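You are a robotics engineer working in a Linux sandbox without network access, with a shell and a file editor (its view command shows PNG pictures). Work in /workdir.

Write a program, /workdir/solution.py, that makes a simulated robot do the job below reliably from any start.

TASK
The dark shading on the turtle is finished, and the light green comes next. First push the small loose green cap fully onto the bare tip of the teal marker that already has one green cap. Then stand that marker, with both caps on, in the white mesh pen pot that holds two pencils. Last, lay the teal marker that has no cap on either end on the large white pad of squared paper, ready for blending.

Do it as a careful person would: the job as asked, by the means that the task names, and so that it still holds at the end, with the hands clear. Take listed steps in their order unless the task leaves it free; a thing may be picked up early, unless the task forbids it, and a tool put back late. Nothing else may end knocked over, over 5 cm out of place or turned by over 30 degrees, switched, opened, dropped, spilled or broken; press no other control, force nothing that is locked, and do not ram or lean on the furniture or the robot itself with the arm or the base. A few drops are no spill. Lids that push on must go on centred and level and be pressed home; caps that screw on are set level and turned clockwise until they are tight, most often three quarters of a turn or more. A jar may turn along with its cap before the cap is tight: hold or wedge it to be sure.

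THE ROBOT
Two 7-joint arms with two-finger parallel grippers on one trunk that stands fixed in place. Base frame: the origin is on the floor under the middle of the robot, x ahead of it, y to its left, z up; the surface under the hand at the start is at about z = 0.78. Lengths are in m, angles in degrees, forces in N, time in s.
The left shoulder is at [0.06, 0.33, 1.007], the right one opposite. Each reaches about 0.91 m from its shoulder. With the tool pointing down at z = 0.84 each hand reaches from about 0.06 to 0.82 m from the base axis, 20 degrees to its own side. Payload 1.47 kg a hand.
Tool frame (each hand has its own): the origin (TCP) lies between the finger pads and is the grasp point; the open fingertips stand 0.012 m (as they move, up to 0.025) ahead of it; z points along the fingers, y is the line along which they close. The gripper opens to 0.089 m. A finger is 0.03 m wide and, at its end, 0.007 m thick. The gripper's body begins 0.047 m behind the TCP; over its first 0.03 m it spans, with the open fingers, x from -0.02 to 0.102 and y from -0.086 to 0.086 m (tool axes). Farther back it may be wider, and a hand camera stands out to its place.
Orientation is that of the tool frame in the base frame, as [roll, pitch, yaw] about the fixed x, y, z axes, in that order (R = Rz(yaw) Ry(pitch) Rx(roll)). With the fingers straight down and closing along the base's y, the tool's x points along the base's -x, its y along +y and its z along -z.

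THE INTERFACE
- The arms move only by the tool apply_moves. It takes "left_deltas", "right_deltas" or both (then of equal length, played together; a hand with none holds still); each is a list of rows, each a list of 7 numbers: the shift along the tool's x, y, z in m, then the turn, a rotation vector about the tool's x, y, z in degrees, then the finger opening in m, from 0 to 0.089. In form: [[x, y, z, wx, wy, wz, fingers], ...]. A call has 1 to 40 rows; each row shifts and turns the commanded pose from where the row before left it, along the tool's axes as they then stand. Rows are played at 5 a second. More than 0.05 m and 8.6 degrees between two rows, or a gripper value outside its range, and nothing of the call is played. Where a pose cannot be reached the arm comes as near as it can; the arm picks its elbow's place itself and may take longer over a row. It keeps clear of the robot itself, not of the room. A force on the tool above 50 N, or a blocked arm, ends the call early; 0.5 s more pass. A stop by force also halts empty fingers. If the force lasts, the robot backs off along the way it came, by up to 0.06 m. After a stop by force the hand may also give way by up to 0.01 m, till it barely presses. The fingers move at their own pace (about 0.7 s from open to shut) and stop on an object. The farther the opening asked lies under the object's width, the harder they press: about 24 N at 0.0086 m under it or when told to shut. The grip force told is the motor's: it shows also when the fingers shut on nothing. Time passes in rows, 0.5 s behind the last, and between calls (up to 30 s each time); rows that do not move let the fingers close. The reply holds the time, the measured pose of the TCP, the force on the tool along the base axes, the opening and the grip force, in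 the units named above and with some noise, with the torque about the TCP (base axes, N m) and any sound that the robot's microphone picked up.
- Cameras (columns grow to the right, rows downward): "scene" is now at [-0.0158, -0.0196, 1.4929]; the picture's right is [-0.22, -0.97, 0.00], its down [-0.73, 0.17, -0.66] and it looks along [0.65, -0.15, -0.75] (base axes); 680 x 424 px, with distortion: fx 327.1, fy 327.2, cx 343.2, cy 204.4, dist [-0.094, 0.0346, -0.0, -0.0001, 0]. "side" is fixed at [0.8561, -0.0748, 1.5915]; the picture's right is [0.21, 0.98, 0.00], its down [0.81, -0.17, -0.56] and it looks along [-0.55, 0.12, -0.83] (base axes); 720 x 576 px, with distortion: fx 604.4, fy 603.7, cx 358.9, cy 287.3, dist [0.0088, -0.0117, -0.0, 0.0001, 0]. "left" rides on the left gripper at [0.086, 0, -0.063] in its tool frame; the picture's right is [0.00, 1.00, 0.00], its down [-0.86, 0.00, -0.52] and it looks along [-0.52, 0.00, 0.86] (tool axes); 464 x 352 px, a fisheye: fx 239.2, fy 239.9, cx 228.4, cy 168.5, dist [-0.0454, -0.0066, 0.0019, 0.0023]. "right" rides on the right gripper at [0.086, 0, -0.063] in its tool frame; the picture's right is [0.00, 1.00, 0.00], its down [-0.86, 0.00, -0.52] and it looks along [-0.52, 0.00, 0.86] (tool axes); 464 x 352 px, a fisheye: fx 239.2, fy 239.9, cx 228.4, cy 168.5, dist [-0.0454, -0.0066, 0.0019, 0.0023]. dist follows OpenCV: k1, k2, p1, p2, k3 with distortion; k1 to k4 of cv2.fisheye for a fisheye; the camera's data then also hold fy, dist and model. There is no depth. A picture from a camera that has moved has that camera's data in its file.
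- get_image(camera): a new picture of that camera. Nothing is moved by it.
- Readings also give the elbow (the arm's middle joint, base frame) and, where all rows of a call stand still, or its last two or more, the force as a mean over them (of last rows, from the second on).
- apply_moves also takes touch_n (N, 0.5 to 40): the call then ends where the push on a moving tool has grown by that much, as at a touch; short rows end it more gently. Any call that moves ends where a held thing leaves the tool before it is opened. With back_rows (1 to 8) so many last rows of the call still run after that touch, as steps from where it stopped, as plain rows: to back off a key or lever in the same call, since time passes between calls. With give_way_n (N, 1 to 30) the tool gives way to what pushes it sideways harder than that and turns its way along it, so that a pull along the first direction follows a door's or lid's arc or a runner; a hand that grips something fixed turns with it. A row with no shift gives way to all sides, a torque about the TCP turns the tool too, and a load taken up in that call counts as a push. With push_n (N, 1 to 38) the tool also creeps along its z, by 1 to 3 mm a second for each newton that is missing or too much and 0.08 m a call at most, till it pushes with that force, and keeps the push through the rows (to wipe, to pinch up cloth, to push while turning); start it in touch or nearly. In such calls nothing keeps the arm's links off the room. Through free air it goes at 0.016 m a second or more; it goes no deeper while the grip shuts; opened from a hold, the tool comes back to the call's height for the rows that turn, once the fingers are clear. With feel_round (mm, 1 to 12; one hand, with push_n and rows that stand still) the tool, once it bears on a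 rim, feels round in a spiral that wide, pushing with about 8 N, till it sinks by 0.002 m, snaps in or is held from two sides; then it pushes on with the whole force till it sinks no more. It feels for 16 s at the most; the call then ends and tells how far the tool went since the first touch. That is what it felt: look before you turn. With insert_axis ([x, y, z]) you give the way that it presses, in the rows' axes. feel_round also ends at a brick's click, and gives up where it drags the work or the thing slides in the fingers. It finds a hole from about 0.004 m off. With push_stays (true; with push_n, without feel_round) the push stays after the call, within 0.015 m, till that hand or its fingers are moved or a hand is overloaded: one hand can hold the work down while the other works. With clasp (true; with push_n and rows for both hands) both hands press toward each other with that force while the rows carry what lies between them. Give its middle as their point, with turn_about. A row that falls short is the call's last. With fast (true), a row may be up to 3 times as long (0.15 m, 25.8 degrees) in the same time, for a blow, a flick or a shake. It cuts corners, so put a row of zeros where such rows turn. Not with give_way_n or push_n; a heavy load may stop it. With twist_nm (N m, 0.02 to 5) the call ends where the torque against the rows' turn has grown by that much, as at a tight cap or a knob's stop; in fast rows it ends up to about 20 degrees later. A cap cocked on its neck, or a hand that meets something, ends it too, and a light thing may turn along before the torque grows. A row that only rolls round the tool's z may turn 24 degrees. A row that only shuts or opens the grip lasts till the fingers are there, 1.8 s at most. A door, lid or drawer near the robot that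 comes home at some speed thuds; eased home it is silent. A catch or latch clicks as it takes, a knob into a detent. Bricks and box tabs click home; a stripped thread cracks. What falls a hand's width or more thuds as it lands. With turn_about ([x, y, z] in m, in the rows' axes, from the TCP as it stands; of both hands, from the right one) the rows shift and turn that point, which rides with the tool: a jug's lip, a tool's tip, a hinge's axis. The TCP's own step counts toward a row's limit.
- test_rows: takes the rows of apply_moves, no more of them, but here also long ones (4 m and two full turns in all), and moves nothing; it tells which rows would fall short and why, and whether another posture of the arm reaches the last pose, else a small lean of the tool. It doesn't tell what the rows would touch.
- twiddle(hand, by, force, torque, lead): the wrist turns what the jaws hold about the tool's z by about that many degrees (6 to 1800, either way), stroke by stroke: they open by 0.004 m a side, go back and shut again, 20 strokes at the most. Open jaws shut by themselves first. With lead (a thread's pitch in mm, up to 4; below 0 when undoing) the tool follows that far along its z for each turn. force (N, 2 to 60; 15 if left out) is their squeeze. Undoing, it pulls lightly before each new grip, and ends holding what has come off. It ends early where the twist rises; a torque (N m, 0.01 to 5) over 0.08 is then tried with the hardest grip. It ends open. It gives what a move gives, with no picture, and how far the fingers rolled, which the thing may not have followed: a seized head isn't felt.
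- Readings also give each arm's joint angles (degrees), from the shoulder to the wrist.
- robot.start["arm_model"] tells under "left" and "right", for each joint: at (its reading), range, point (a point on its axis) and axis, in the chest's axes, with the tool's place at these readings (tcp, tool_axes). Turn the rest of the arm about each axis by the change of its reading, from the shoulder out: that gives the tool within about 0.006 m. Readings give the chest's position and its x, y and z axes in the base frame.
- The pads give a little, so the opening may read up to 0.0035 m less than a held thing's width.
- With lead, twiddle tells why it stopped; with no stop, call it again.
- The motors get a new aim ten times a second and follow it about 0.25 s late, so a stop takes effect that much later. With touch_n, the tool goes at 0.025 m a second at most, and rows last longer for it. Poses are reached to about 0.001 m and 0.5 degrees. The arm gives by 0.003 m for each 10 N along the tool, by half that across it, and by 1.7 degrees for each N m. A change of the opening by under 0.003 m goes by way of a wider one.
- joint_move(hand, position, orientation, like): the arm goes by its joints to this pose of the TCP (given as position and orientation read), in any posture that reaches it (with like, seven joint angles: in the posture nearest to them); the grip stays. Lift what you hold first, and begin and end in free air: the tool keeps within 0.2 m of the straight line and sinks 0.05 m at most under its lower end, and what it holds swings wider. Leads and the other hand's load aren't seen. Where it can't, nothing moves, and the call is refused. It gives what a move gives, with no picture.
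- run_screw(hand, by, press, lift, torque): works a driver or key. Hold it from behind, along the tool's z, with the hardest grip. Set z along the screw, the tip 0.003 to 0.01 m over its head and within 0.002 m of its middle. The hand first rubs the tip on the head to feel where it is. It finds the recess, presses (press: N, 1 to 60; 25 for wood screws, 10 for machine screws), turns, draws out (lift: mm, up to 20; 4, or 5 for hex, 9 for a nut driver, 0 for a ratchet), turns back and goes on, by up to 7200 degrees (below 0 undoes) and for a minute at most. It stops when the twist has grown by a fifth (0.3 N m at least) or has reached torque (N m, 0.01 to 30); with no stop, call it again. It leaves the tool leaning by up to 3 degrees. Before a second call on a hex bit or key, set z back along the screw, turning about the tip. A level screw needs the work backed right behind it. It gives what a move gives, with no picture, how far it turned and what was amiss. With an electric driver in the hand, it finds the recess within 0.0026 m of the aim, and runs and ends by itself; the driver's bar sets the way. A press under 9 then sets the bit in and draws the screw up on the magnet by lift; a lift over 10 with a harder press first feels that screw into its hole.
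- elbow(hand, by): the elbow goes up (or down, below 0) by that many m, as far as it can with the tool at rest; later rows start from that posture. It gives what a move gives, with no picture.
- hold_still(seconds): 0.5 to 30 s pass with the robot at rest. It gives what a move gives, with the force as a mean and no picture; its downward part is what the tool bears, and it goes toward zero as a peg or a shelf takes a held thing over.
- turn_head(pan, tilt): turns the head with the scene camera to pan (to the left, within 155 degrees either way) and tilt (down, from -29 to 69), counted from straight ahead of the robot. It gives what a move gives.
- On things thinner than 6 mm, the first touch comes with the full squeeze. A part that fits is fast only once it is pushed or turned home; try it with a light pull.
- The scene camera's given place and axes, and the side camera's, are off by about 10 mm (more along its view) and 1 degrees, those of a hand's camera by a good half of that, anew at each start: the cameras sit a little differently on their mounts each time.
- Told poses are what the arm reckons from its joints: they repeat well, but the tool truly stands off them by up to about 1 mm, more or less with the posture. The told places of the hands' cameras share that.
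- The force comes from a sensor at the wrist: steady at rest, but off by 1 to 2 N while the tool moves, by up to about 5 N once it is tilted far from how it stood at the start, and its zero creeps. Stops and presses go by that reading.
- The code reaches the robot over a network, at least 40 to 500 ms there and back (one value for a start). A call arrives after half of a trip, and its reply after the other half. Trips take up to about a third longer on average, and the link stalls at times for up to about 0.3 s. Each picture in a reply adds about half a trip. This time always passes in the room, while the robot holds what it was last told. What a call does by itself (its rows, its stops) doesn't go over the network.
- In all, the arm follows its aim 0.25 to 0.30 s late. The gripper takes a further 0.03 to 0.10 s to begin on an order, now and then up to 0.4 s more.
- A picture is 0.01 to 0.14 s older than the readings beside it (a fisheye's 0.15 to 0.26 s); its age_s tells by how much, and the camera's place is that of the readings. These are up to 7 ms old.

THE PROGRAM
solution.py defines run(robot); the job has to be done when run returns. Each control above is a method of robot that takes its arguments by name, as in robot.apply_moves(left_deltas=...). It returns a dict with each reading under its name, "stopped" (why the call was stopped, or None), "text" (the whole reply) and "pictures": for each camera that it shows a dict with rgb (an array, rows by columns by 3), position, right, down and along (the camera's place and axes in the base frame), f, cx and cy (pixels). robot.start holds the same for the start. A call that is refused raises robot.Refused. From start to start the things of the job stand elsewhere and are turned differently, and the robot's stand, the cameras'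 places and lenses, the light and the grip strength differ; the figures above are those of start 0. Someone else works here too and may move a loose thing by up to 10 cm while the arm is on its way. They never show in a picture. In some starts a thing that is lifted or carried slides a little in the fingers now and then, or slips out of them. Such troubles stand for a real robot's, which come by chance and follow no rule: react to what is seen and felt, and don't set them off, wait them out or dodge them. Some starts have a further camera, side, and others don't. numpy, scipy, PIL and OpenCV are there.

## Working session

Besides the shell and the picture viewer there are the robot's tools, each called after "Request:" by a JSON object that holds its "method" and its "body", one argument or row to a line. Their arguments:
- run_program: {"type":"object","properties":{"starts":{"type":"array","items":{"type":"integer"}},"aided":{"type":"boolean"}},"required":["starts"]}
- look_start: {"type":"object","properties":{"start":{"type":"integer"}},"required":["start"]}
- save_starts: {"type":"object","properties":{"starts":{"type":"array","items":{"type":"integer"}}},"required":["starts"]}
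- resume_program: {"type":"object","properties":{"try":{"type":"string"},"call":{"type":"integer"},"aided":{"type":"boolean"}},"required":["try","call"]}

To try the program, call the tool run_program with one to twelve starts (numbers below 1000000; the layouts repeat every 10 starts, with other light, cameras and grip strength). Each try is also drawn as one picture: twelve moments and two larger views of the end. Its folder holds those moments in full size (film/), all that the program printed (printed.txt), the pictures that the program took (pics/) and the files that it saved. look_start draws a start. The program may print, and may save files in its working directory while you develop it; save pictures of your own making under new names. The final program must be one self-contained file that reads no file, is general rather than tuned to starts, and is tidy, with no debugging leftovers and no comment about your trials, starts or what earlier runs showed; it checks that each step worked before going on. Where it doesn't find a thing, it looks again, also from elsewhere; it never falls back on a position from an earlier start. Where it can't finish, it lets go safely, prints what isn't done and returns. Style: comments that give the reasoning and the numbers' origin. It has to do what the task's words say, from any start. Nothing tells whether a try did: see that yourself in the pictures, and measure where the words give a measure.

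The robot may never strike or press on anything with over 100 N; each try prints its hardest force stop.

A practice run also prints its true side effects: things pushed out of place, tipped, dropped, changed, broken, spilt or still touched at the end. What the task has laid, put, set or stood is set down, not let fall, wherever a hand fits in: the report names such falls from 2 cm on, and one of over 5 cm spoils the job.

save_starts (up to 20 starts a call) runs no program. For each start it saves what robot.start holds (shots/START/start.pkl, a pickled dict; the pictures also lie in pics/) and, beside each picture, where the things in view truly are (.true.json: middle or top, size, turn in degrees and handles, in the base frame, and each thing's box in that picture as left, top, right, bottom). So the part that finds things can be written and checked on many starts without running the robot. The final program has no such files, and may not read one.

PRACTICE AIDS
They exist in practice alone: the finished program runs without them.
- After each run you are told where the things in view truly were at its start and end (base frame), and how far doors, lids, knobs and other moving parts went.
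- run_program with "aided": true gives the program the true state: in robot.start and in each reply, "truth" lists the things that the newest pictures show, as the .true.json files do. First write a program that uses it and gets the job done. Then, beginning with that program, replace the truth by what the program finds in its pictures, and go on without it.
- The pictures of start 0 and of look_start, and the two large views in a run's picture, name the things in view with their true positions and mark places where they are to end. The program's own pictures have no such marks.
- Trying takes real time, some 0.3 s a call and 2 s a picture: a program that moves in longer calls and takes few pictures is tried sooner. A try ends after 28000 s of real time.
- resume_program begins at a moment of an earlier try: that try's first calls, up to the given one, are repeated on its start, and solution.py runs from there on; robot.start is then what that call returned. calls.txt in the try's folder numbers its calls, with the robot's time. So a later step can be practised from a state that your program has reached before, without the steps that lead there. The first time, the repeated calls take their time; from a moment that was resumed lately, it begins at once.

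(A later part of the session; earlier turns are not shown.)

View /workdir/v/m0.png

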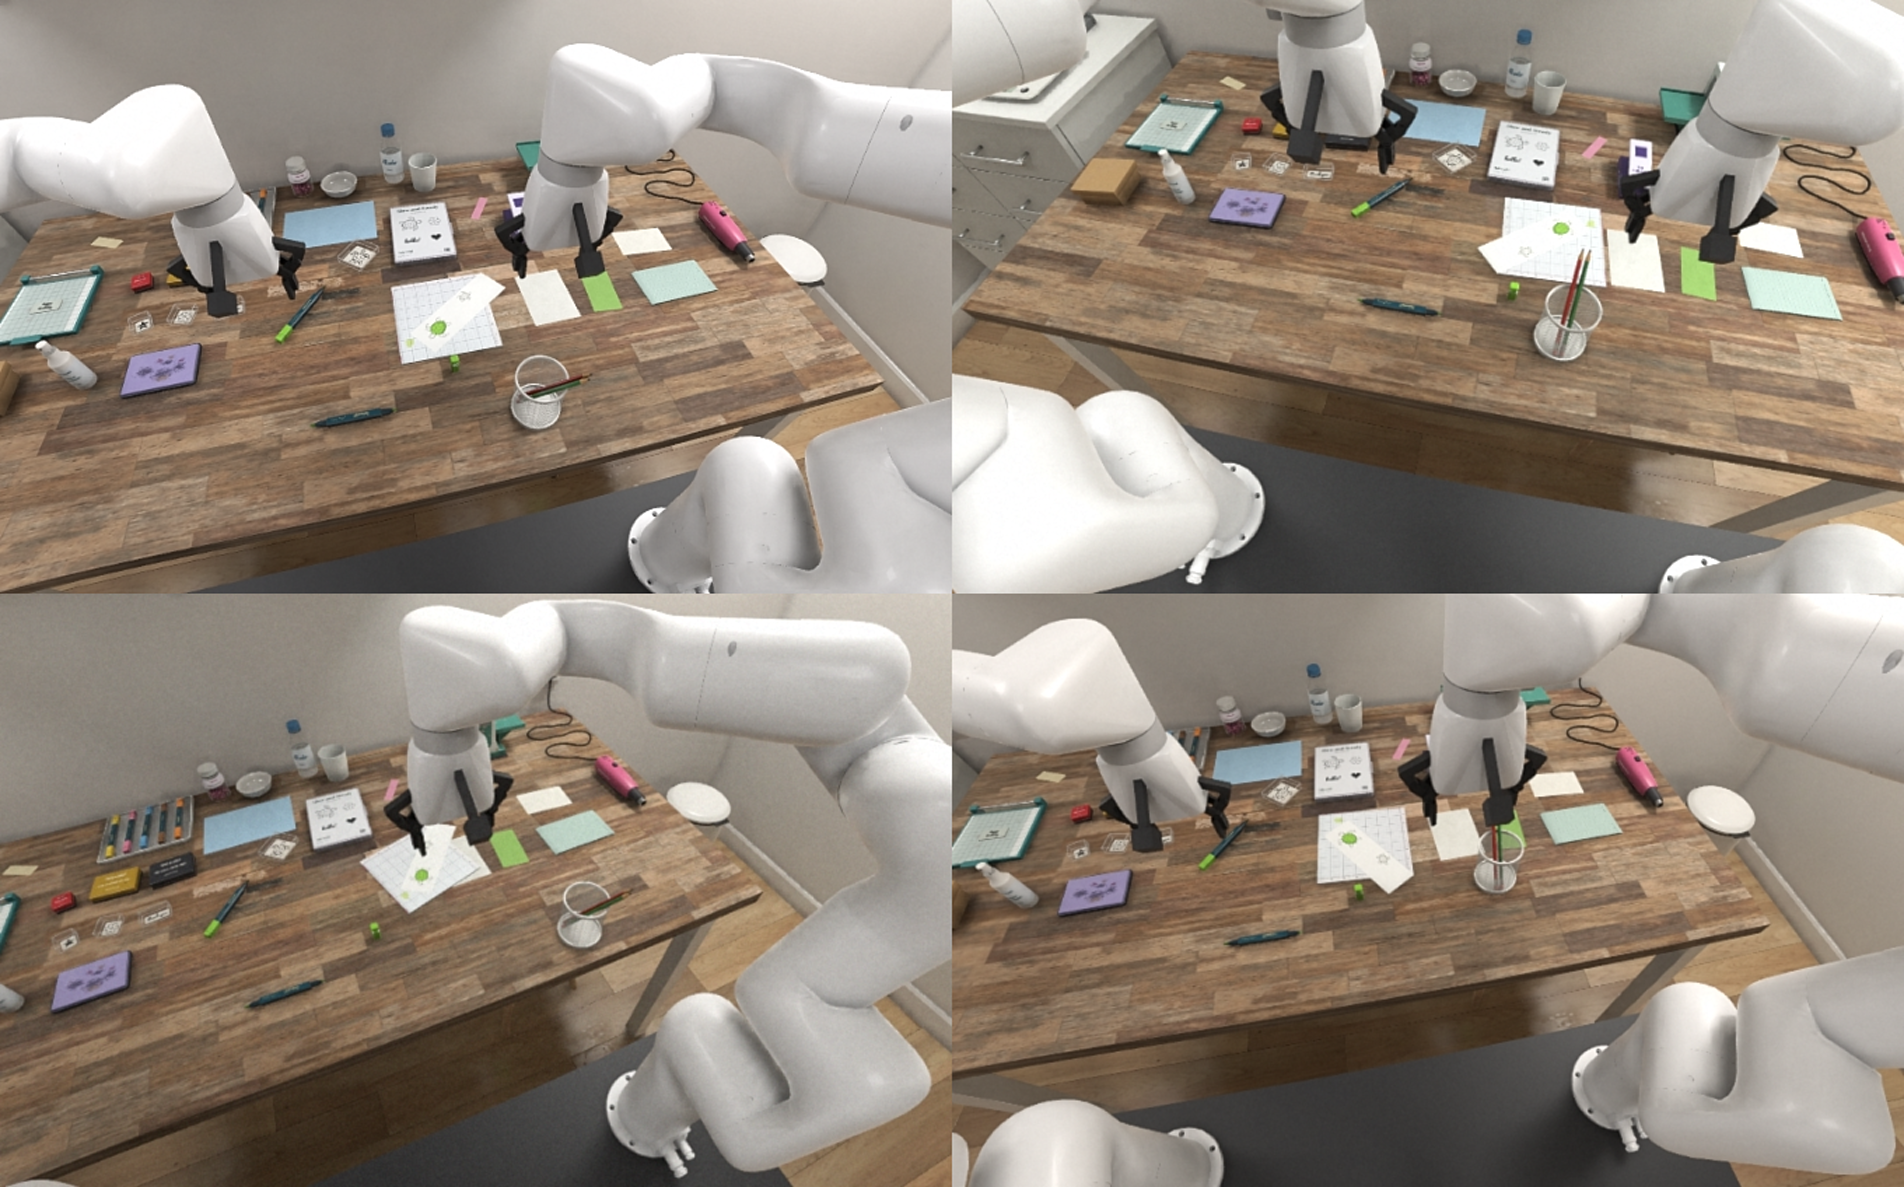

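View /workdir/v/m1.png

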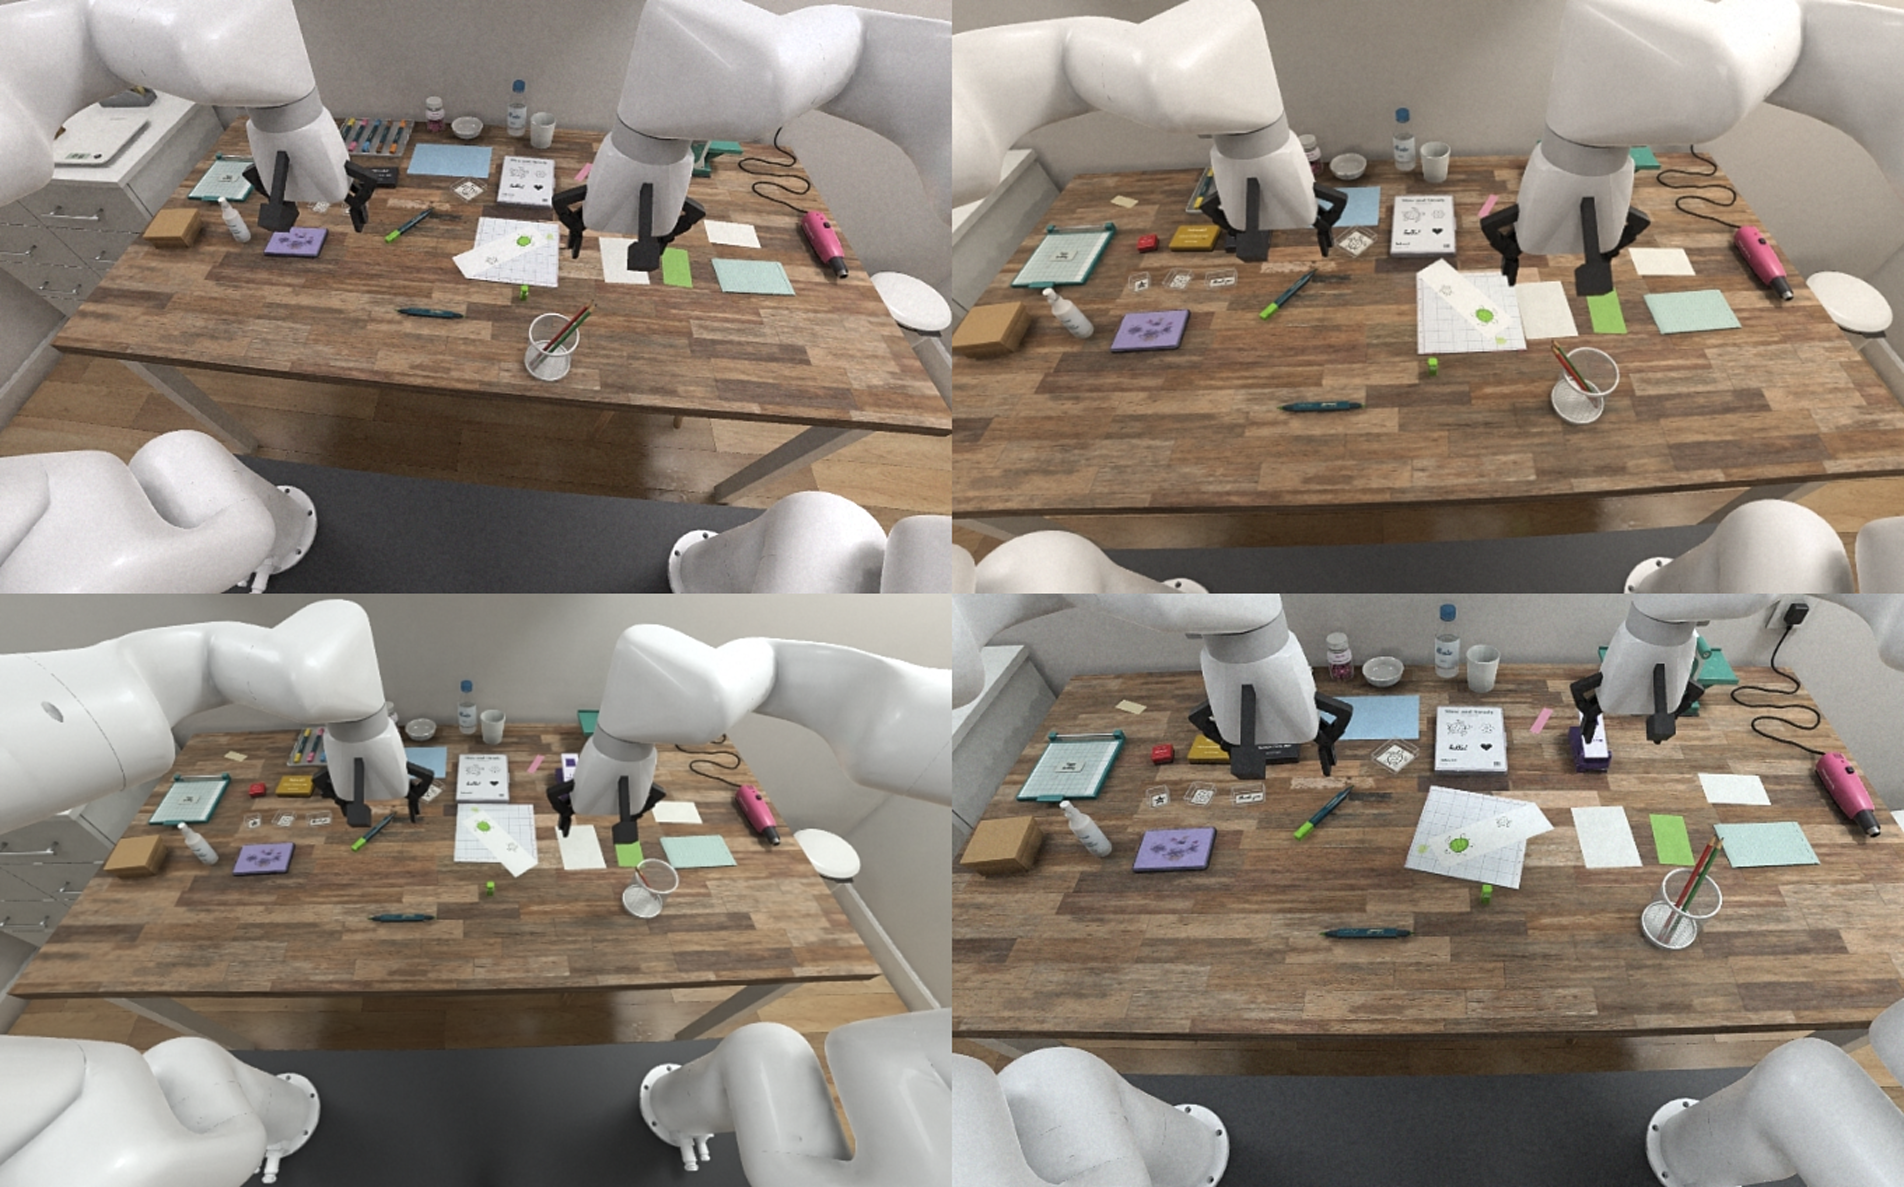

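```bash
cd /workdir; mkdir -p dev; cat > dev/base.py <<'EOF'
import numpy as np, cv2
from scipy.spatial.transform import Rotation as Rot, Slerp

def unit(v):
    v=np.asarray(v,float); return v/np.linalg.norm(v)
def frame(z,y):
    z=unit(z); y=np.asarray(y,float); y=unit(y-z*(y@z)); return np.column_stack([np.cross(y,z),y,z])
def down(yaw=0.0,pitch=0.0):
    "fingers down; camera on the side opposite to heading yaw; pitch>0 leans the fingers toward the heading"
    return Rot.from_euler('z',yaw,degrees=True).as_matrix()@Rot.from_euler('y',-pitch,degrees=True).as_matrix()@np.diag([-1.,1,-1])

class Bot:
    def __init__(s,robot):
        s.r=robot; s.last=robot.start; s.cmd={}; s.grip={}
        for h in ('left','right'):
            s.cmd[h]=s.pose(h); s.grip[h]=min(0.089,s.last[h+'_gripper_width'])
    def pose(s,h):
        return np.array(s.last[h+'_position'],float),Rot.from_euler('xyz',s.last[h+'_orientation'],degrees=True).as_matrix()
    def rows(s,h,p,R,g=None,step=0.04,ang=8.0,n=None):
        p0,R0=s.cmd[h]; p=np.asarray(p,float)
        if g is None: g=s.grip[h]
        rv=Rot.from_matrix(R0.T@R).as_rotvec()
        if n is None: n=max(1,int(np.ceil(max(np.linalg.norm(p-p0)/step,np.degrees(np.linalg.norm(rv))/ang))))
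        out=[];Rc=R0
        for i in range(n):
            out.append([*map(float,Rc.T@(p-p0)/n),*map(float,np.degrees(rv)/n),float(g)])
            Rc=Rc@Rot.from_rotvec(rv/n).as_matrix()
        return out
    def go(s,h,p,R,g=None,step=0.04,ang=8.0,**kw):
        rows=s.rows(h,p,R,g,step,ang)
        for i in range(0,len(rows),40):
            s.last=s.r.apply_moves(**{h+'_deltas':rows[i:i+40]},**kw)
            if s.last['stopped']: break
        if g is not None: s.grip[h]=g
        s.cmd[h]=s.pose(h) if s.last['stopped'] else (np.asarray(p,float),R)
        pp,RR=s.pose(h)
        print(h,'goal',np.round(p,4),'err mm',np.round((pp-p)*1e3,1),'deg',round(np.degrees(Rot.from_matrix(RR.T@R).magnitude()),2),'stop',s.last['stopped'],'F',s.last[h+'_ft_force'],'w',s.last[h+'_gripper_width'],'q',s.last[h+'_joint angles'],'t',s.last['time_s'],list(s.last.get('pictures',{})))
        return s.last
def truth(rep,name):
    for t in rep['truth']:
        if t['name']==name and 'centre' in t: return t
EOF
cat > dev/e1.py <<'EOF'
def run(robot):
    b=Bot(robot)
    print(type(robot.start['truth']), str(robot.start['truth'])[:500])
    cap=np.array([0.42,-0.08,0.815])
    # look straight down into the cap with right camera
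    def camat(h,target,dist,yaw,pitch,g=None):
        R=down(yaw,pitch)
        al=R@np.array([-0.52,0,0.86]); c=target-al*dist
        p=c-R@np.array([0.086,0,-0.063])
        r=b.go(h,p,R,g)
        return robot.get_image(camera=h)
    r=b.go('left',[0.45,0.3,1.0],down())
    print(r['text'])
    print(r.keys())
    r=camat('right',cap,0.18,0,-31); print(r['text'],r.keys())
    b.go('right',[0.42,-0.08,0.95],down(0))
    b.go('right',[0.42,-0.08,0.85],down(0)); robot.get_image(camera='right')
    b.go('right',[0.42,-0.08,0.803],down(0)); robot.get_image(camera='right')
    b.go('right',[0.42,-0.08,1.03],down(0))
    b.go('right',[0.37,-0.2,1.03],down(0)); robot.get_image(camera='right')
    m=np.array([0.622,0.178,0.786])
    b.go('left',m+[0,0,0.1],down(54)); robot.get_image(camera='left')
    b.go('left',m+[0,0,0.03],down(54)); robot.get_image(camera='left')
    b.go('left',m+[0.05,-0.035,0.03],down(54)); robot.get_image(camera='left')
    b.go('left',m+[0.05,-0.035,0.12],down(54))
    m=np.array([0.36,0.115,0.786])
    b.go('left',m+[0,0,0.12],down(0))
    b.go('left',m+[0.03,0,0.03],down(0)); robot.get_image(camera='left')
EOF
cat dev/base.py dev/e1.py > solution.py
```

```text
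(no output)
```

Request:
{"method": "run_program", "body": {
  "starts": [0],
  "aided": true
}}

```text
start 0: the program ran to its end; ended at 25 s after 21 calls; force stops 0; side effects: none; picture: runs/002_start0/film.png
truly, at the start (base frame, m): dark green marker middle [0.622, 0.178, 0.786], turned -126.0 degrees; pen pot top [0.315, -0.197, 0.784], turned -129.0 degrees; light green marker middle [0.36, 0.115, 0.786], turned 0.0 degrees; grid paper pad middle [0.543, -0.082, 0.782], turned 90.0 degrees; pencil middle [0.308, -0.213, 0.857], turned -129.0 degrees; pencil middle [0.3, -0.207, 0.857], turned -129.0 degrees; pen pot middle [0.315, -0.197, 0.829], turned -129.0 degrees; dark green fine tip cap middle [0.559, 0.222, 0.787], turned 54.0 degrees; dark green brush tip cap middle [0.42, -0.08, 0.797], turned -90.0 degrees; white card panel middle [0.548, -0.295, 0.78], its own corners [[0.48, -0.25, 0.78], [0.483, -0.345, 0.78], [0.616, -0.34, 0.78], [0.613, -0.245, 0.78]], 100% lying open; turtle card strip middle [0.549, -0.115, 0.784], its own corners [[0.638, -0.178, 0.784], [0.512, -0.012, 0.784], [0.459, -0.051, 0.784], [0.585, -0.218, 0.784]], 100% lying open; thanks stamp middle [0.645, 0.335, 0.789], turned -82.0 degrees; green card strip middle [0.54, -0.41, 0.78], its own corners [[0.488, -0.375, 0.78], [0.483, -0.435, 0.78], [0.592, -0.445, 0.78], [0.597, -0.385, 0.78]], 100% lying open; stamp scrubber middle [0.525, 0.44, 0.786], turned -88.0 degrees; flower stamp middle [0.65, 0.425, 0.789], turned -100.0 degrees; turtle stamp middle [0.744, 0.071, 0.789], turned -40.0 degrees
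truly, at the end (base frame, m): dark green marker middle [0.622, 0.178, 0.786], turned -126.0 degrees; light green marker middle [0.36, 0.115, 0.786], turned 0.0 degrees; grid paper pad middle [0.543, -0.082, 0.782], turned 90.0 degrees; pencil middle [0.308, -0.213, 0.857], turned -129.0 degrees; pencil middle [0.3, -0.207, 0.857], turned -129.0 degrees; dark green brush tip cap middle [0.42, -0.08, 0.797], turned -90.0 degrees; dark green fine tip cap middle [0.559, 0.222, 0.787], turned 54.0 degrees; pen pot middle [0.315, -0.197, 0.829], turned -129.0 degrees; turtle card strip middle [0.549, -0.115, 0.784], its own corners [[0.638, -0.178, 0.784], [0.512, -0.012, 0.784], [0.459, -0.051, 0.784], [0.585, -0.218, 0.784]], 100% lying open; white card panel middle [0.548, -0.295, 0.78], its own corners [[0.48, -0.25, 0.78], [0.483, -0.345, 0.78], [0.616, -0.34, 0.78], [0.613, -0.245, 0.78]], 100% lying open; thanks stamp middle [0.645, 0.335, 0.789], turned -82.0 degrees; stamp scrubber middle [0.525, 0.44, 0.786], turned -88.0 degrees; turtle stamp middle [0.744, 0.071, 0.789], turned -40.0 degrees; green card strip middle [0.54, -0.41, 0.78], its own corners [[0.488, -0.375, 0.78], [0.483, -0.435, 0.78], [0.592, -0.445, 0.78], [0.597, -0.385, 0.78]], 100% lying open; flower stamp middle [0.65, 0.425, 0.789], turned -100.0 degrees; black ink pad lid middle [0.765, 0.305, 0.794], turned -86.0 degrees
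truly, parts that move: spray button slides from 0 (shut) to 6 (open) mm: -0 at the start, -0 to -0 on the way, -0 at the end; turtle stamp case lid turns from 0 (shut) to 178 (open) degrees: -0 at the start, -0 to -0 on the way, -0 at the end
01, 1.0]]
head pan, tilt: [-12.8, 48.5]
dict_keys(['stopped', 'text', 'time_s', 'left_position', 'left_orientation', 'left_ft_force', 'left_torque', 'left_gripper_width', 'left_grasp_force', 'left_joint angles', 'left_elbow', 'right_position', 'right_orientation', 'right_ft_force', 'right_torque', 'right_gripper_width', 'right_grasp_force', 'right_joint angles', 'right_elbow', "left joints allow a turn about the tool's z of", 'chest position', 'chest axes', 'head pan, tilt', 'truth', 'pictures'])
right goal [ 0.4608 -0.08    0.8976] err mm [ 0.1  0.6 -0. ] deg 0.14 stop None F [-0.6, 0.3, -1.1] w 0.0888 q [58.1, 34.0, -42.5, 90.6, 29.7, 95.6, -170.9] t 3.3 []
taken dict_keys(['stopped', 'text', 'taken', 'truth', 'pictures'])
right goal [ 0.42 -0.08  0.95] err mm [-0.7  0.5  0.1] deg 0.22 stop None F [-0.3, 0.4, -0.1] w 0.0888 q [85.9, -7.7, -49.3, 125.3, -6.9, 59.8, -139.6] t 5.4 []
right goal [ 0.42 -0.08  0.85] err mm [-0.1  0.1  0. ] deg 0.25 stop None F [0.1, 0.4, -0.3] w 0.0888 q [83.6, 6.0, -49.0, 133.2, 6.4, 42.9, -149.8] t 6.8 []
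right goal [ 0.42  -0.08   0.803] err mm [-0.1 -0.1 -0.1] deg 0.3 stop None F [0.0, -0.2, 0.1] w 0.0888 q [82.9, 15.0, -47.5, 134.6, 18.3, 36.5, -158.4] t 8.3 []
right goal [ 0.42 -0.08  1.03] err mm [-0.4  0.6 -0.1] deg 0.32 stop None F [-0.6, 0.2, -0.3] w 0.0888 q [88.8, -12.9, -49.1, 115.2, -10.3, 73.3, -136.6] t 10.6 []
right goal [ 0.37 -0.2   1.03] err mm [-0.3  0.3 -0.9] deg 0.32 stop None F [-0.1, 0.4, -0.1] w 0.0888 q [76.2, -39.7, -40.2, 132.0, -24.9, 81.1, -132.8] t 12.1 []
left goal [0.622 0.178 0.886] err mm [-1.   0.6  0. ] deg 0.42 stop None F [-0.5, -0.2, 0.1] w 0.0888 q [57.9, 37.9, -54.5, 95.0, 33.3, 64.7, -131.8] t 15.3 []
left goal [0.622 0.178 0.816] err mm [-0.6 -0.3 -0.1] deg 0.36 stop None F [-0.3, -0.4, 0.0] w 0.0888 q [56.1, 44.0, -50.7, 97.8, 39.3, 57.6, -135.2] t 17.5 []
left goal [0.672 0.143 0.816] err mm [0.2 0.1 0.2] deg 0.41 stop None F [-0.4, -0.2, 0.2] w 0.0888 q [48.1, 52.7, -46.2, 79.2, 39.1, 64.6, -129.7] t 18.9 []
left goal [0.672 0.143 0.906] err mm [-0.2  0.8 -0.2] deg 0.36 stop None F [0.0, -0.3, 0.2] w 0.0888 q [48.5, 46.9, -49.8, 74.1, 35.1, 74.4, -127.3] t 20.6 []
left goal [0.36  0.115 0.906] err mm [-0.5  0.6  0.3] deg 0.24 stop None F [0.1, -0.2, -0.5] w 0.0888 q [88.1, -23.5, -50.1, 142.3, -22.2, 55.2, -126.6] t 22.9 []
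left goal [0.39  0.115 0.816] err mm [-0.1  0.7  0.4] deg 0.28 stop None F [0.2, 0.0, 0.4] w 0.0888 q [98.9, 2.5, -65.5, 143.9, 3.7, 35.3, -149.9] t 24.5 []
```

```bash
cd /workdir; ls -R runs/002_start0; cat runs/002_start0/calls.txt; head -c 2500 runs/002_start0/printed.txt; cat > dev/mont.py <<'EOF'
import sys,cv2,numpy as np
# usage: mont.py out scale cols files...
out,sc,cols=sys.argv[1],float(sys.argv[2]),int(sys.argv[3]); fs=sys.argv[4:]
ims=[]
for f in fs:
    i=cv2.resize(cv2.imread(f),None,fx=sc,fy=sc,interpolation=cv2.INTER_CUBIC)
    cv2.putText(i,'/'.join(f.split('/')[-3:]),(4,14),0,0.45,(0,255,255),1); ims.append(i)
H=max(i.shape[0] for i in ims);W=max(i.shape[1] for i in ims)
rows=(len(ims)+cols-1)//cols
M=np.zeros((H*rows,W*cols,3),np.uint8)
for k,i in enumerate(ims): M[k//cols*H:k//cols*H+i.shape[0],k%cols*W:k%cols*W+i.shape[1]]=i
cv2.imwrite(out,M)
EOF
python3 dev/mont.py v/a.png 2 2 $(ls runs/002_start0/pics/*right.png | tail -4); python3 dev/mont.py v/b.png 2 2 $(ls runs/002_start0/pics/*left.png | tail -4)
```

```text
runs/002_start0:
calls.txt
film
film.png
pics
printed.txt
solution.py

runs/002_start0/film:
00_0s.png
01_0s.png
02_5s.png
03_5s.png
04_11s.png
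05_11s.png
06_18s.png
07_18s.png
08_23s.png
09_23s.png
10_25s.png
11_25s.png

runs/002_start0/pics:
000_left.json
000_left.png
000_right.json
000_right.png
000_scene.json
000_scene.png
000_side.json
000_side.png
003_right.json
003_right.png
007_right.json
007_right.png
009_right.json
009_right.png
013_right.json
013_right.png
015_left.json
015_left.png
018_left.json
018_left.png
020_left.json
020_left.png
025_left.json
025_left.png
1 1.3 s apply_moves
2 3.3 s apply_moves
3 3.5 s get_image
4 5.4 s apply_moves
5 6.8 s apply_moves
6 7.0 s get_image
7 8.3 s apply_moves
8 8.5 s get_image
9 10.6 s apply_moves
10 12.1 s apply_moves
11 12.3 s get_image
12 15.3 s apply_moves
13 15.5 s get_image
14 17.5 s apply_moves
15 17.7 s get_image
16 18.9 s apply_moves
17 19.1 s get_image
18 20.6 s apply_moves
19 22.9 s apply_moves
20 24.5 s apply_moves
21 24.7 s get_image
<class 'list'> [{'name': 'dark green marker', 'centre': [0.622, 0.178, 0.786], 'size': [0.013, 0.013, 0.118], 'yaw': -126.0, 'tilt': 90, 'foot_top_z': [0.78, 0.793]}, {'name': 'pen pot', 'top': [0.315, -0.197, 0.784], 'size': [0.055, 0.055], 'yaw': -129.0}, {'name': 'light green marker', 'centre': [0.36, 0.115, 0.786], 'size': [0.013, 0.013, 0.118], 'yaw': 0.0, 'tilt': 90, 'foot_top_z': [0.78, 0.793]}, {'name': 'grid paper pad', 'centre': [0.543, -0.082, 0.782], 'size': [0.188, 0.189, 0.004], 'yaw': 90.0, 'til
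left goal [0.45 0.3  1.  ] err mm [-0.4  0.  -0.1] deg 0.25 stop None F [-0.3, -0.5, 0.1] w 0.0888 q [65.9, -29.0, -52.1, 127.3, -23.5, 72.9, -155.4] t 1.3 []
time_s: 1.3
left_position: [0.4496, 0.3, 0.9999]
left_orientation: [-179.9, 0.1, 179.8]
left_ft_force: [-0.3, -0.5, 0.1]
left_torque: [0.05, -0.05, -0.01]
left_gripper_width: 0.0888
left_grasp_force: 0.1
left_joint angles: [65.9, -29.0, -52.1, 127.3, -23.5, 72.9, -155.4]
left_elbow: [0.0511, 0.4509, 1.2791]
right_position: [0.4046, -0.2241, 1.0357]
right_orientation: [179.8, -0.1, -179.9]
right_ft_force: [0.1, -0.2, -0.1]
right_torque: [0.02, 0.01, -0.01]
right_gripper_width: 0.0888
right_grasp_force: 0.0
right_joint angles: [64.5, -30.7, -37.8, 127.5, -18.5, 78.2, -145.5]
right_elbow: [0.04, -0.4468, 1.2801]
left joints allow a turn about the tool's z of: [50.0, -350.0]
chest position: [0.0, -0.0002, 1.0069]
chest axes: [[1.0, 0.0, 0.0], [0.0, 1.0, 0.0001], [0.0, -0.0001, 1.0]]
head pan, tilt: [-12.8, 48.5]
dict_keys(['stopped', 'text', 'time_s', 'left_position', 'left_orientation', 'left_ft_force', 'left_torque', 'left_gripper_width', 'left_grasp_force', 'left_joint angles', 'left_elbow', 'right_position', 'right_orientation', 'right_ft_force', 'right_torque', 'right_gripper_width', 'right_grasp_force', 'right_joint angles', 'right_elbow', "left joints allow a turn about the tool's z of", 'chest position', 'chest axes', 'head pan, tilt', 'truth', 'pictures'])
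right goal [ 0.4608 -0.08    0.8976] err mm [ 0.1  0.6 -0. ] deg 0.14 stop None F [-0.6, 0.3, -1.1] w 0.0888 q [58.1, 34.0, -42.5, 90.6, 29.7, 95.6, -170.9] t 3.3 []
taken dict_keys(['stopped', 'text', 'taken', 'truth', 'pictures'])
right goal [ 0.42 -0.08  0.95] err mm [-0.7  0.5  0.1] deg 0.22 stop None F [-0.3, 0.4, -0.1] w 0.0888 q [85.9, -7.7, -49.3, 125.3, -6.9, 59.8, -139.6] t 5.4 []
right goal [ 0.42 -0.08  0.85] err mm [-0.1  0.1  0. ] deg 0.25 stop None F [0.1, 0.4, -0.3] w 0.0888 q [83.6, 6.0, -49.0, 133.2, 6.4, 42.9, -149.8] 
```

View /workdir/v/a.png

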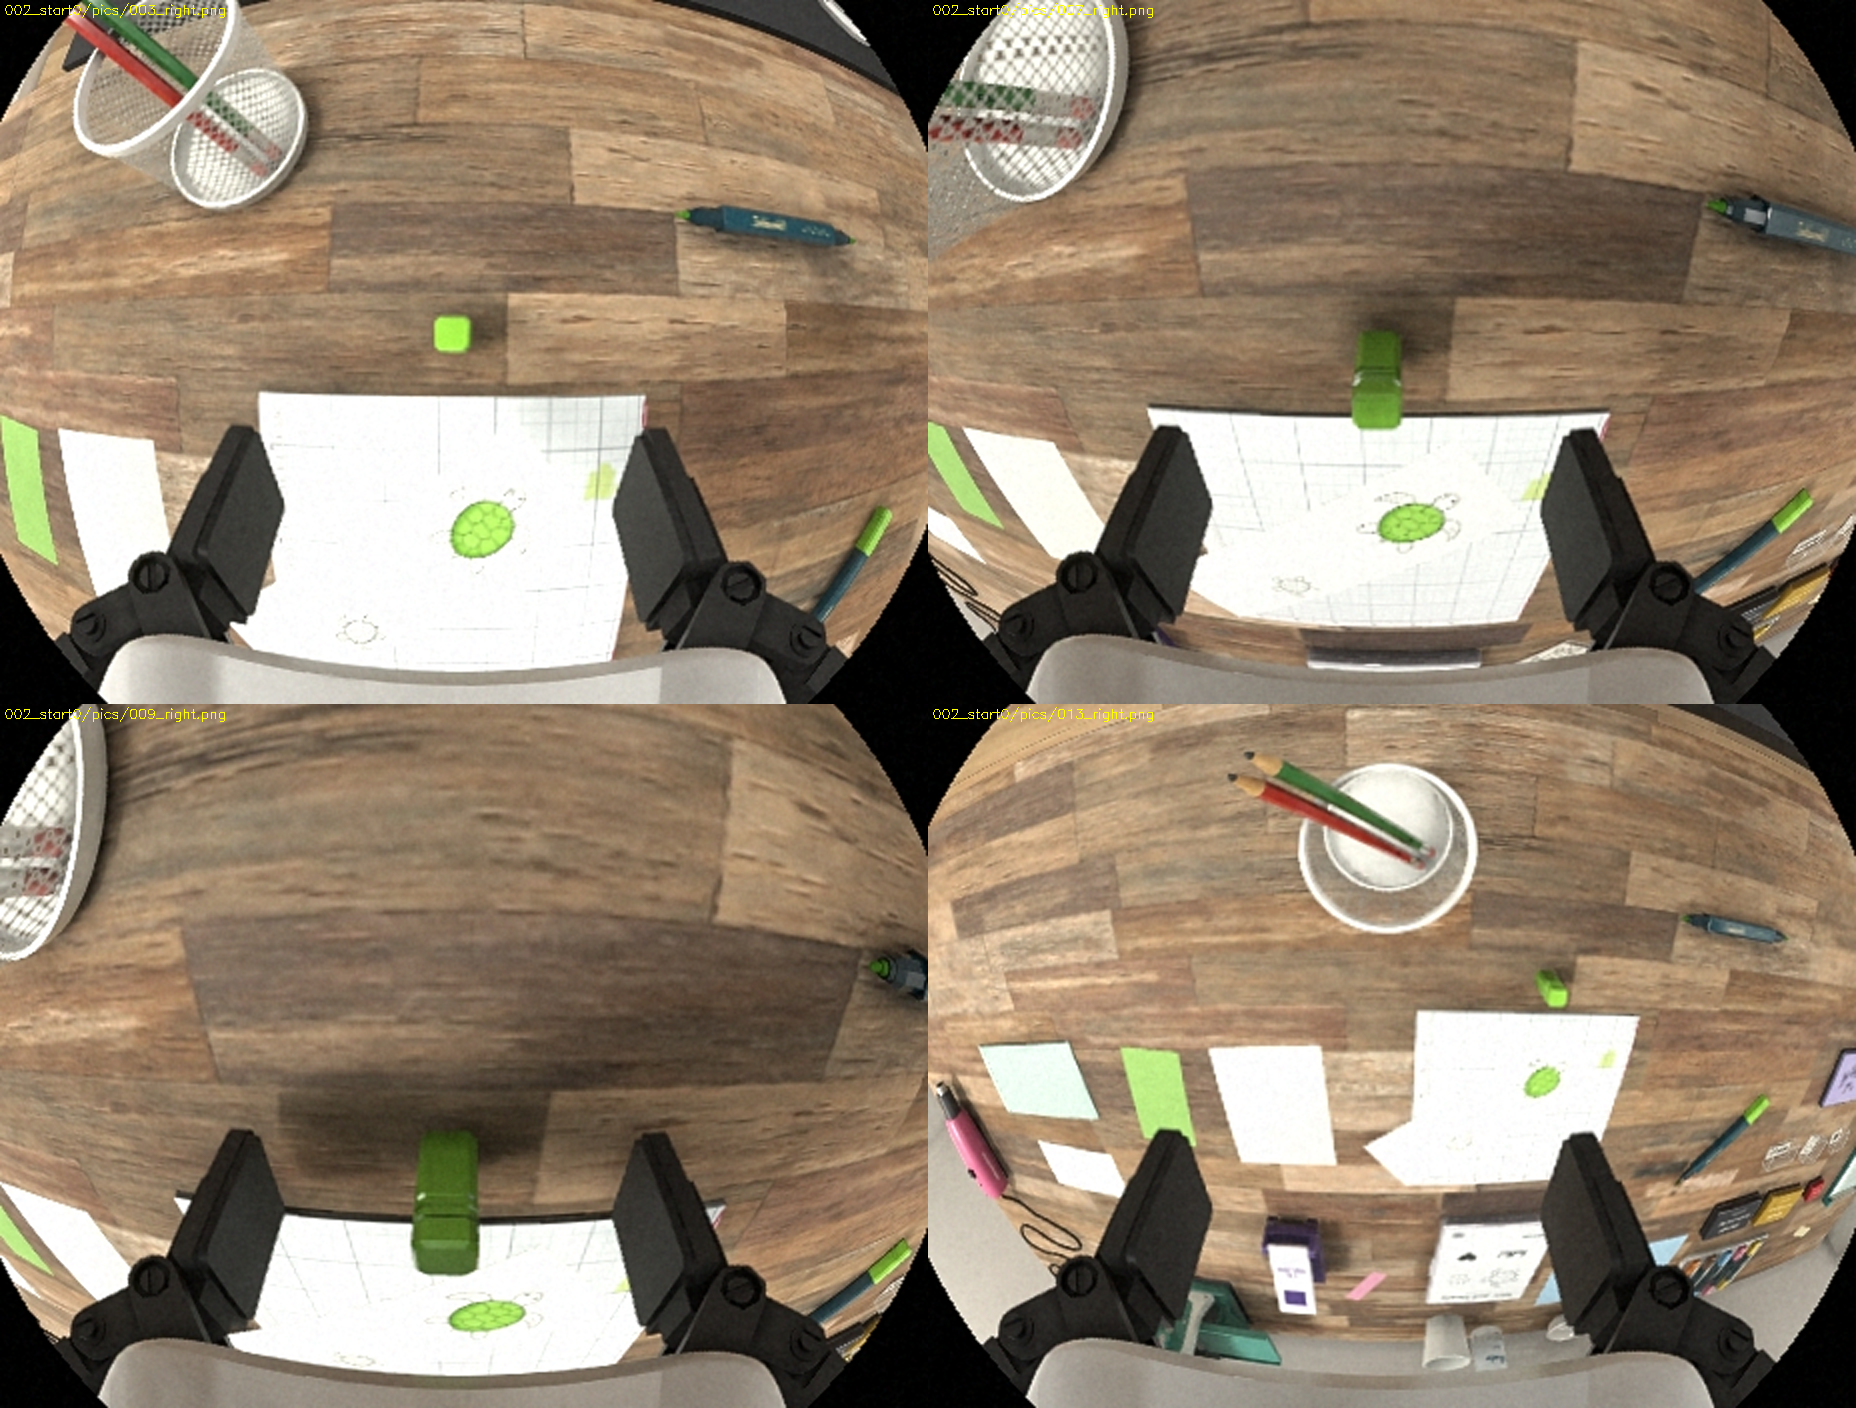

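View /workdir/v/b.png

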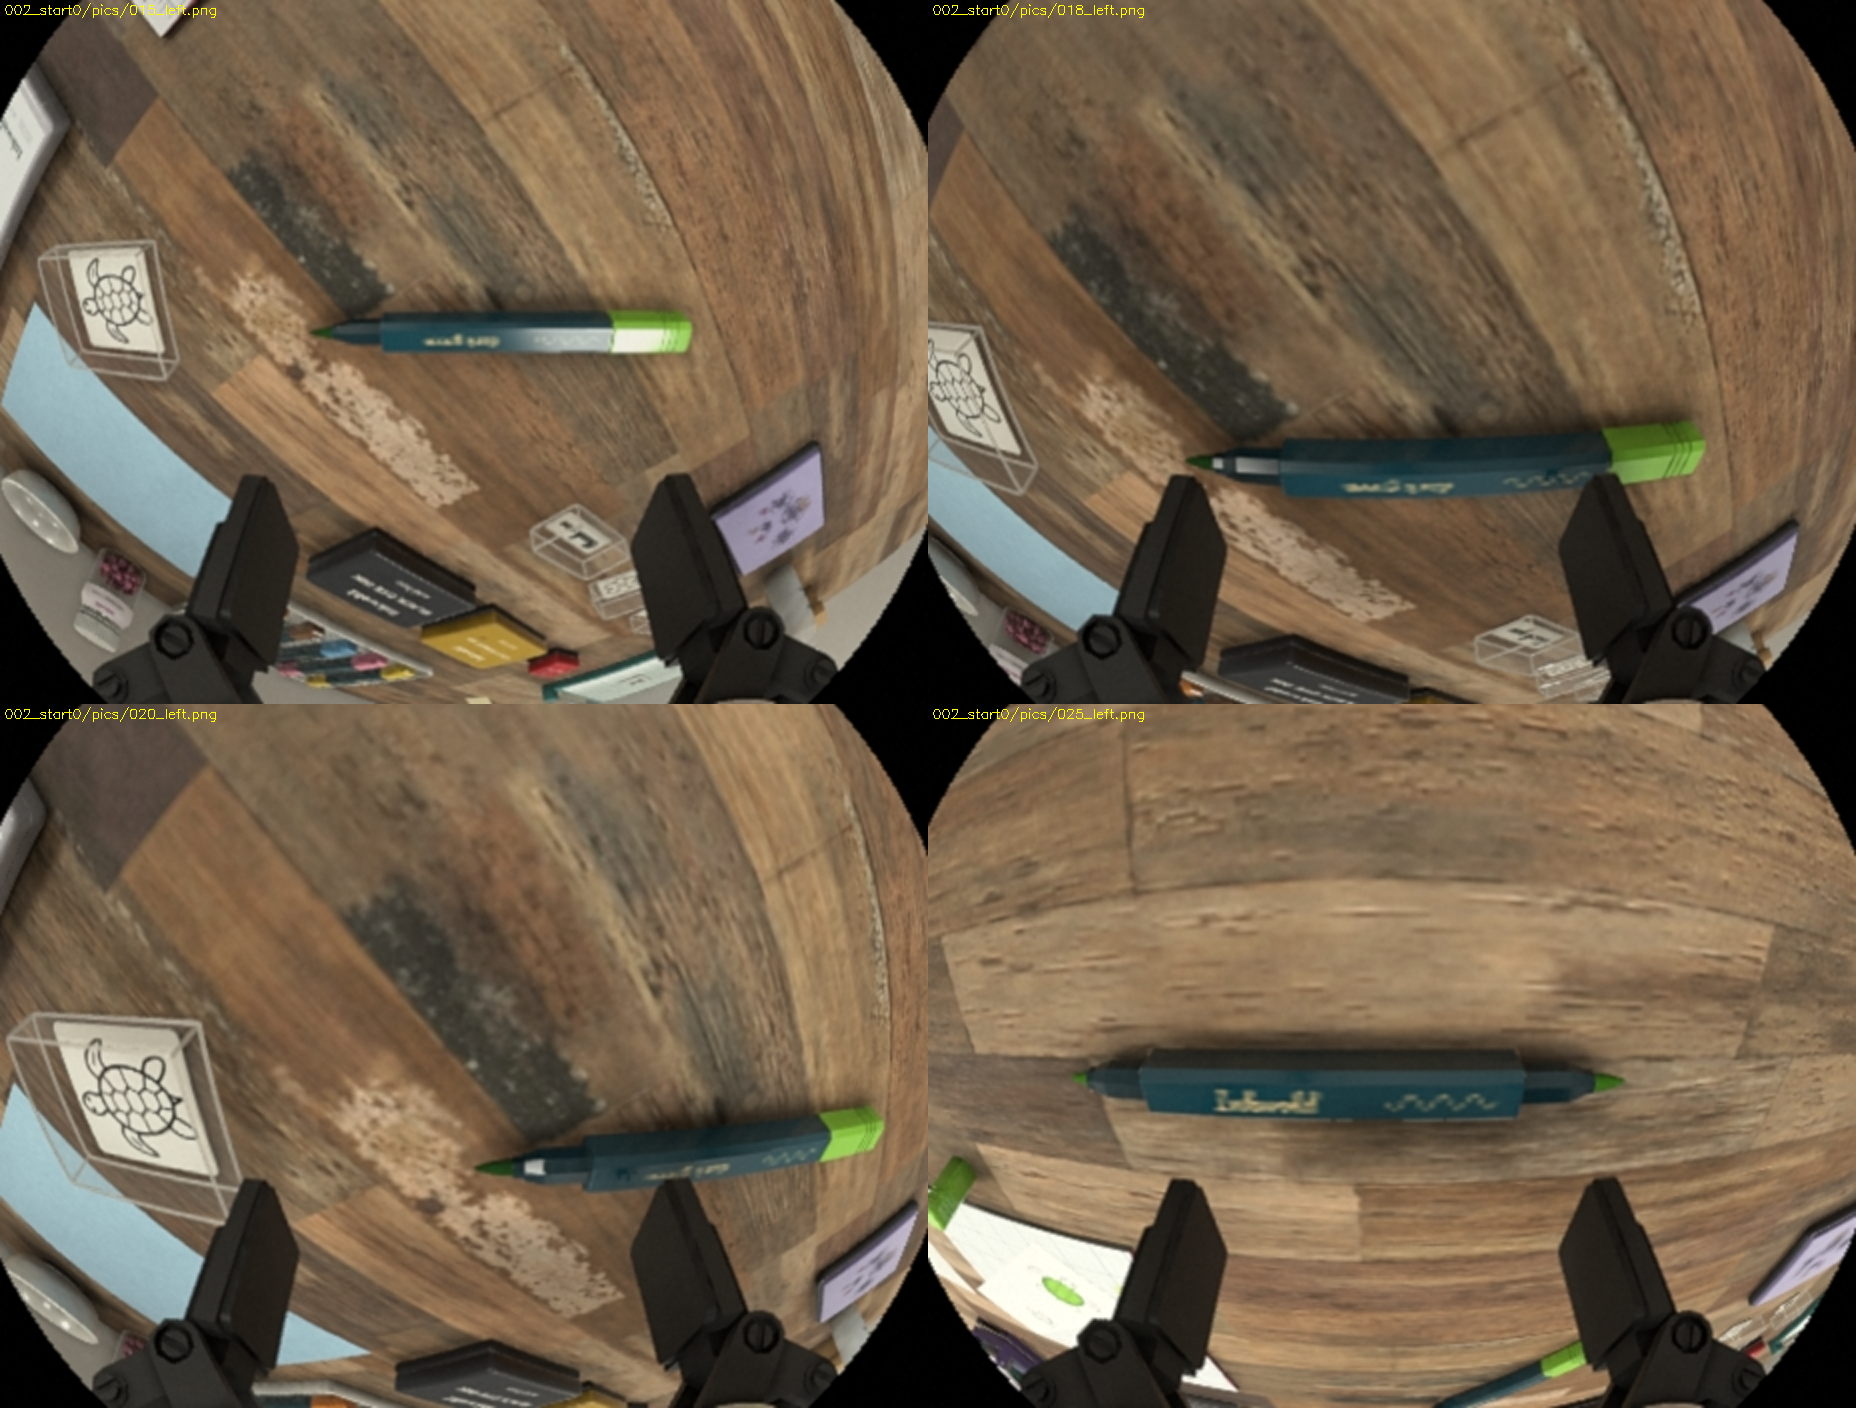

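```bash
cd /workdir; cat > dev/e2.py <<'EOF'
def run(robot):
    b=Bot(robot)
    cap=np.array([0.42,-0.08,0.815])
    m=np.array([0.622,0.178,0.786]); d=np.array([np.cos(np.radians(-36)),np.sin(np.radians(-36)),0])
    # fingertip reach
    for g in (0.04,0.025,0.012):
        b.go('left',[0.45,0.25,0.83],down(),g)
        b.go('left',[0.45,0.25,0.79],down(),g,step=0.002,touch_n=3)
    b.go('left',[0.45,0.25,0.9],down(),0.04)
    G=m+0.01*d
    b.go('left',[*G[:2],0.9],down(144))
    b.go('left',[*G[:2],0.85],down(144));robot.get_image(camera='left')
    b.go('left',[*G[:2],0.807],down(144),step=0.01);robot.get_image(camera='left')
    r=b.go('left',[*G[:2],0.807],down(144),0.0);print(r['text'])
    b.go('left',[*G[:2],0.9],down(144),step=0.02);robot.get_image(camera='left')
    b.go('right',[*cap[:2],1.03],down(),0.04)
    b.go('right',[*cap[:2],0.86],down(),0.04)
    b.go('right',[*cap[:2],0.82],down(),step=0.01);robot.get_image(camera='right')
    r=b.go('right',[*cap[:2],0.82],down(),0.0);print(r['text'])
    b.go('right',[*cap[:2],1.0],down(),step=0.02);robot.get_image(camera='right')
    M=np.array([0.45,0.05,0.95]); a=unit([0,-1,1])
    zL=unit([0,-1,-1]); RL=np.column_stack([a,np.cross(zL,a),zL])
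    pL=M-0.049*a-0.0205*zL
    RR=frame(-a,[0,1,1]); 
    pR=lambda gap: M+a*(0.04+gap)
    b.go('right',pR(0.09),RR)
    b.go('left',pL+[0,0.08,0.0],down(90))
    b.go('left',pL,RL)
    for c in ('left','right','scene','side'): robot.get_image(camera=c)
    b.go('right',pR(0.04),RR,step=0.01)
    for c in ('left','right','scene','side'): r=robot.get_image(camera=c)
    print([t for t in r['truth'] if 'dark' in t['name']])
EOF
cat dev/base.py dev/e2.py > solution.py
```

```text
(no output)
```

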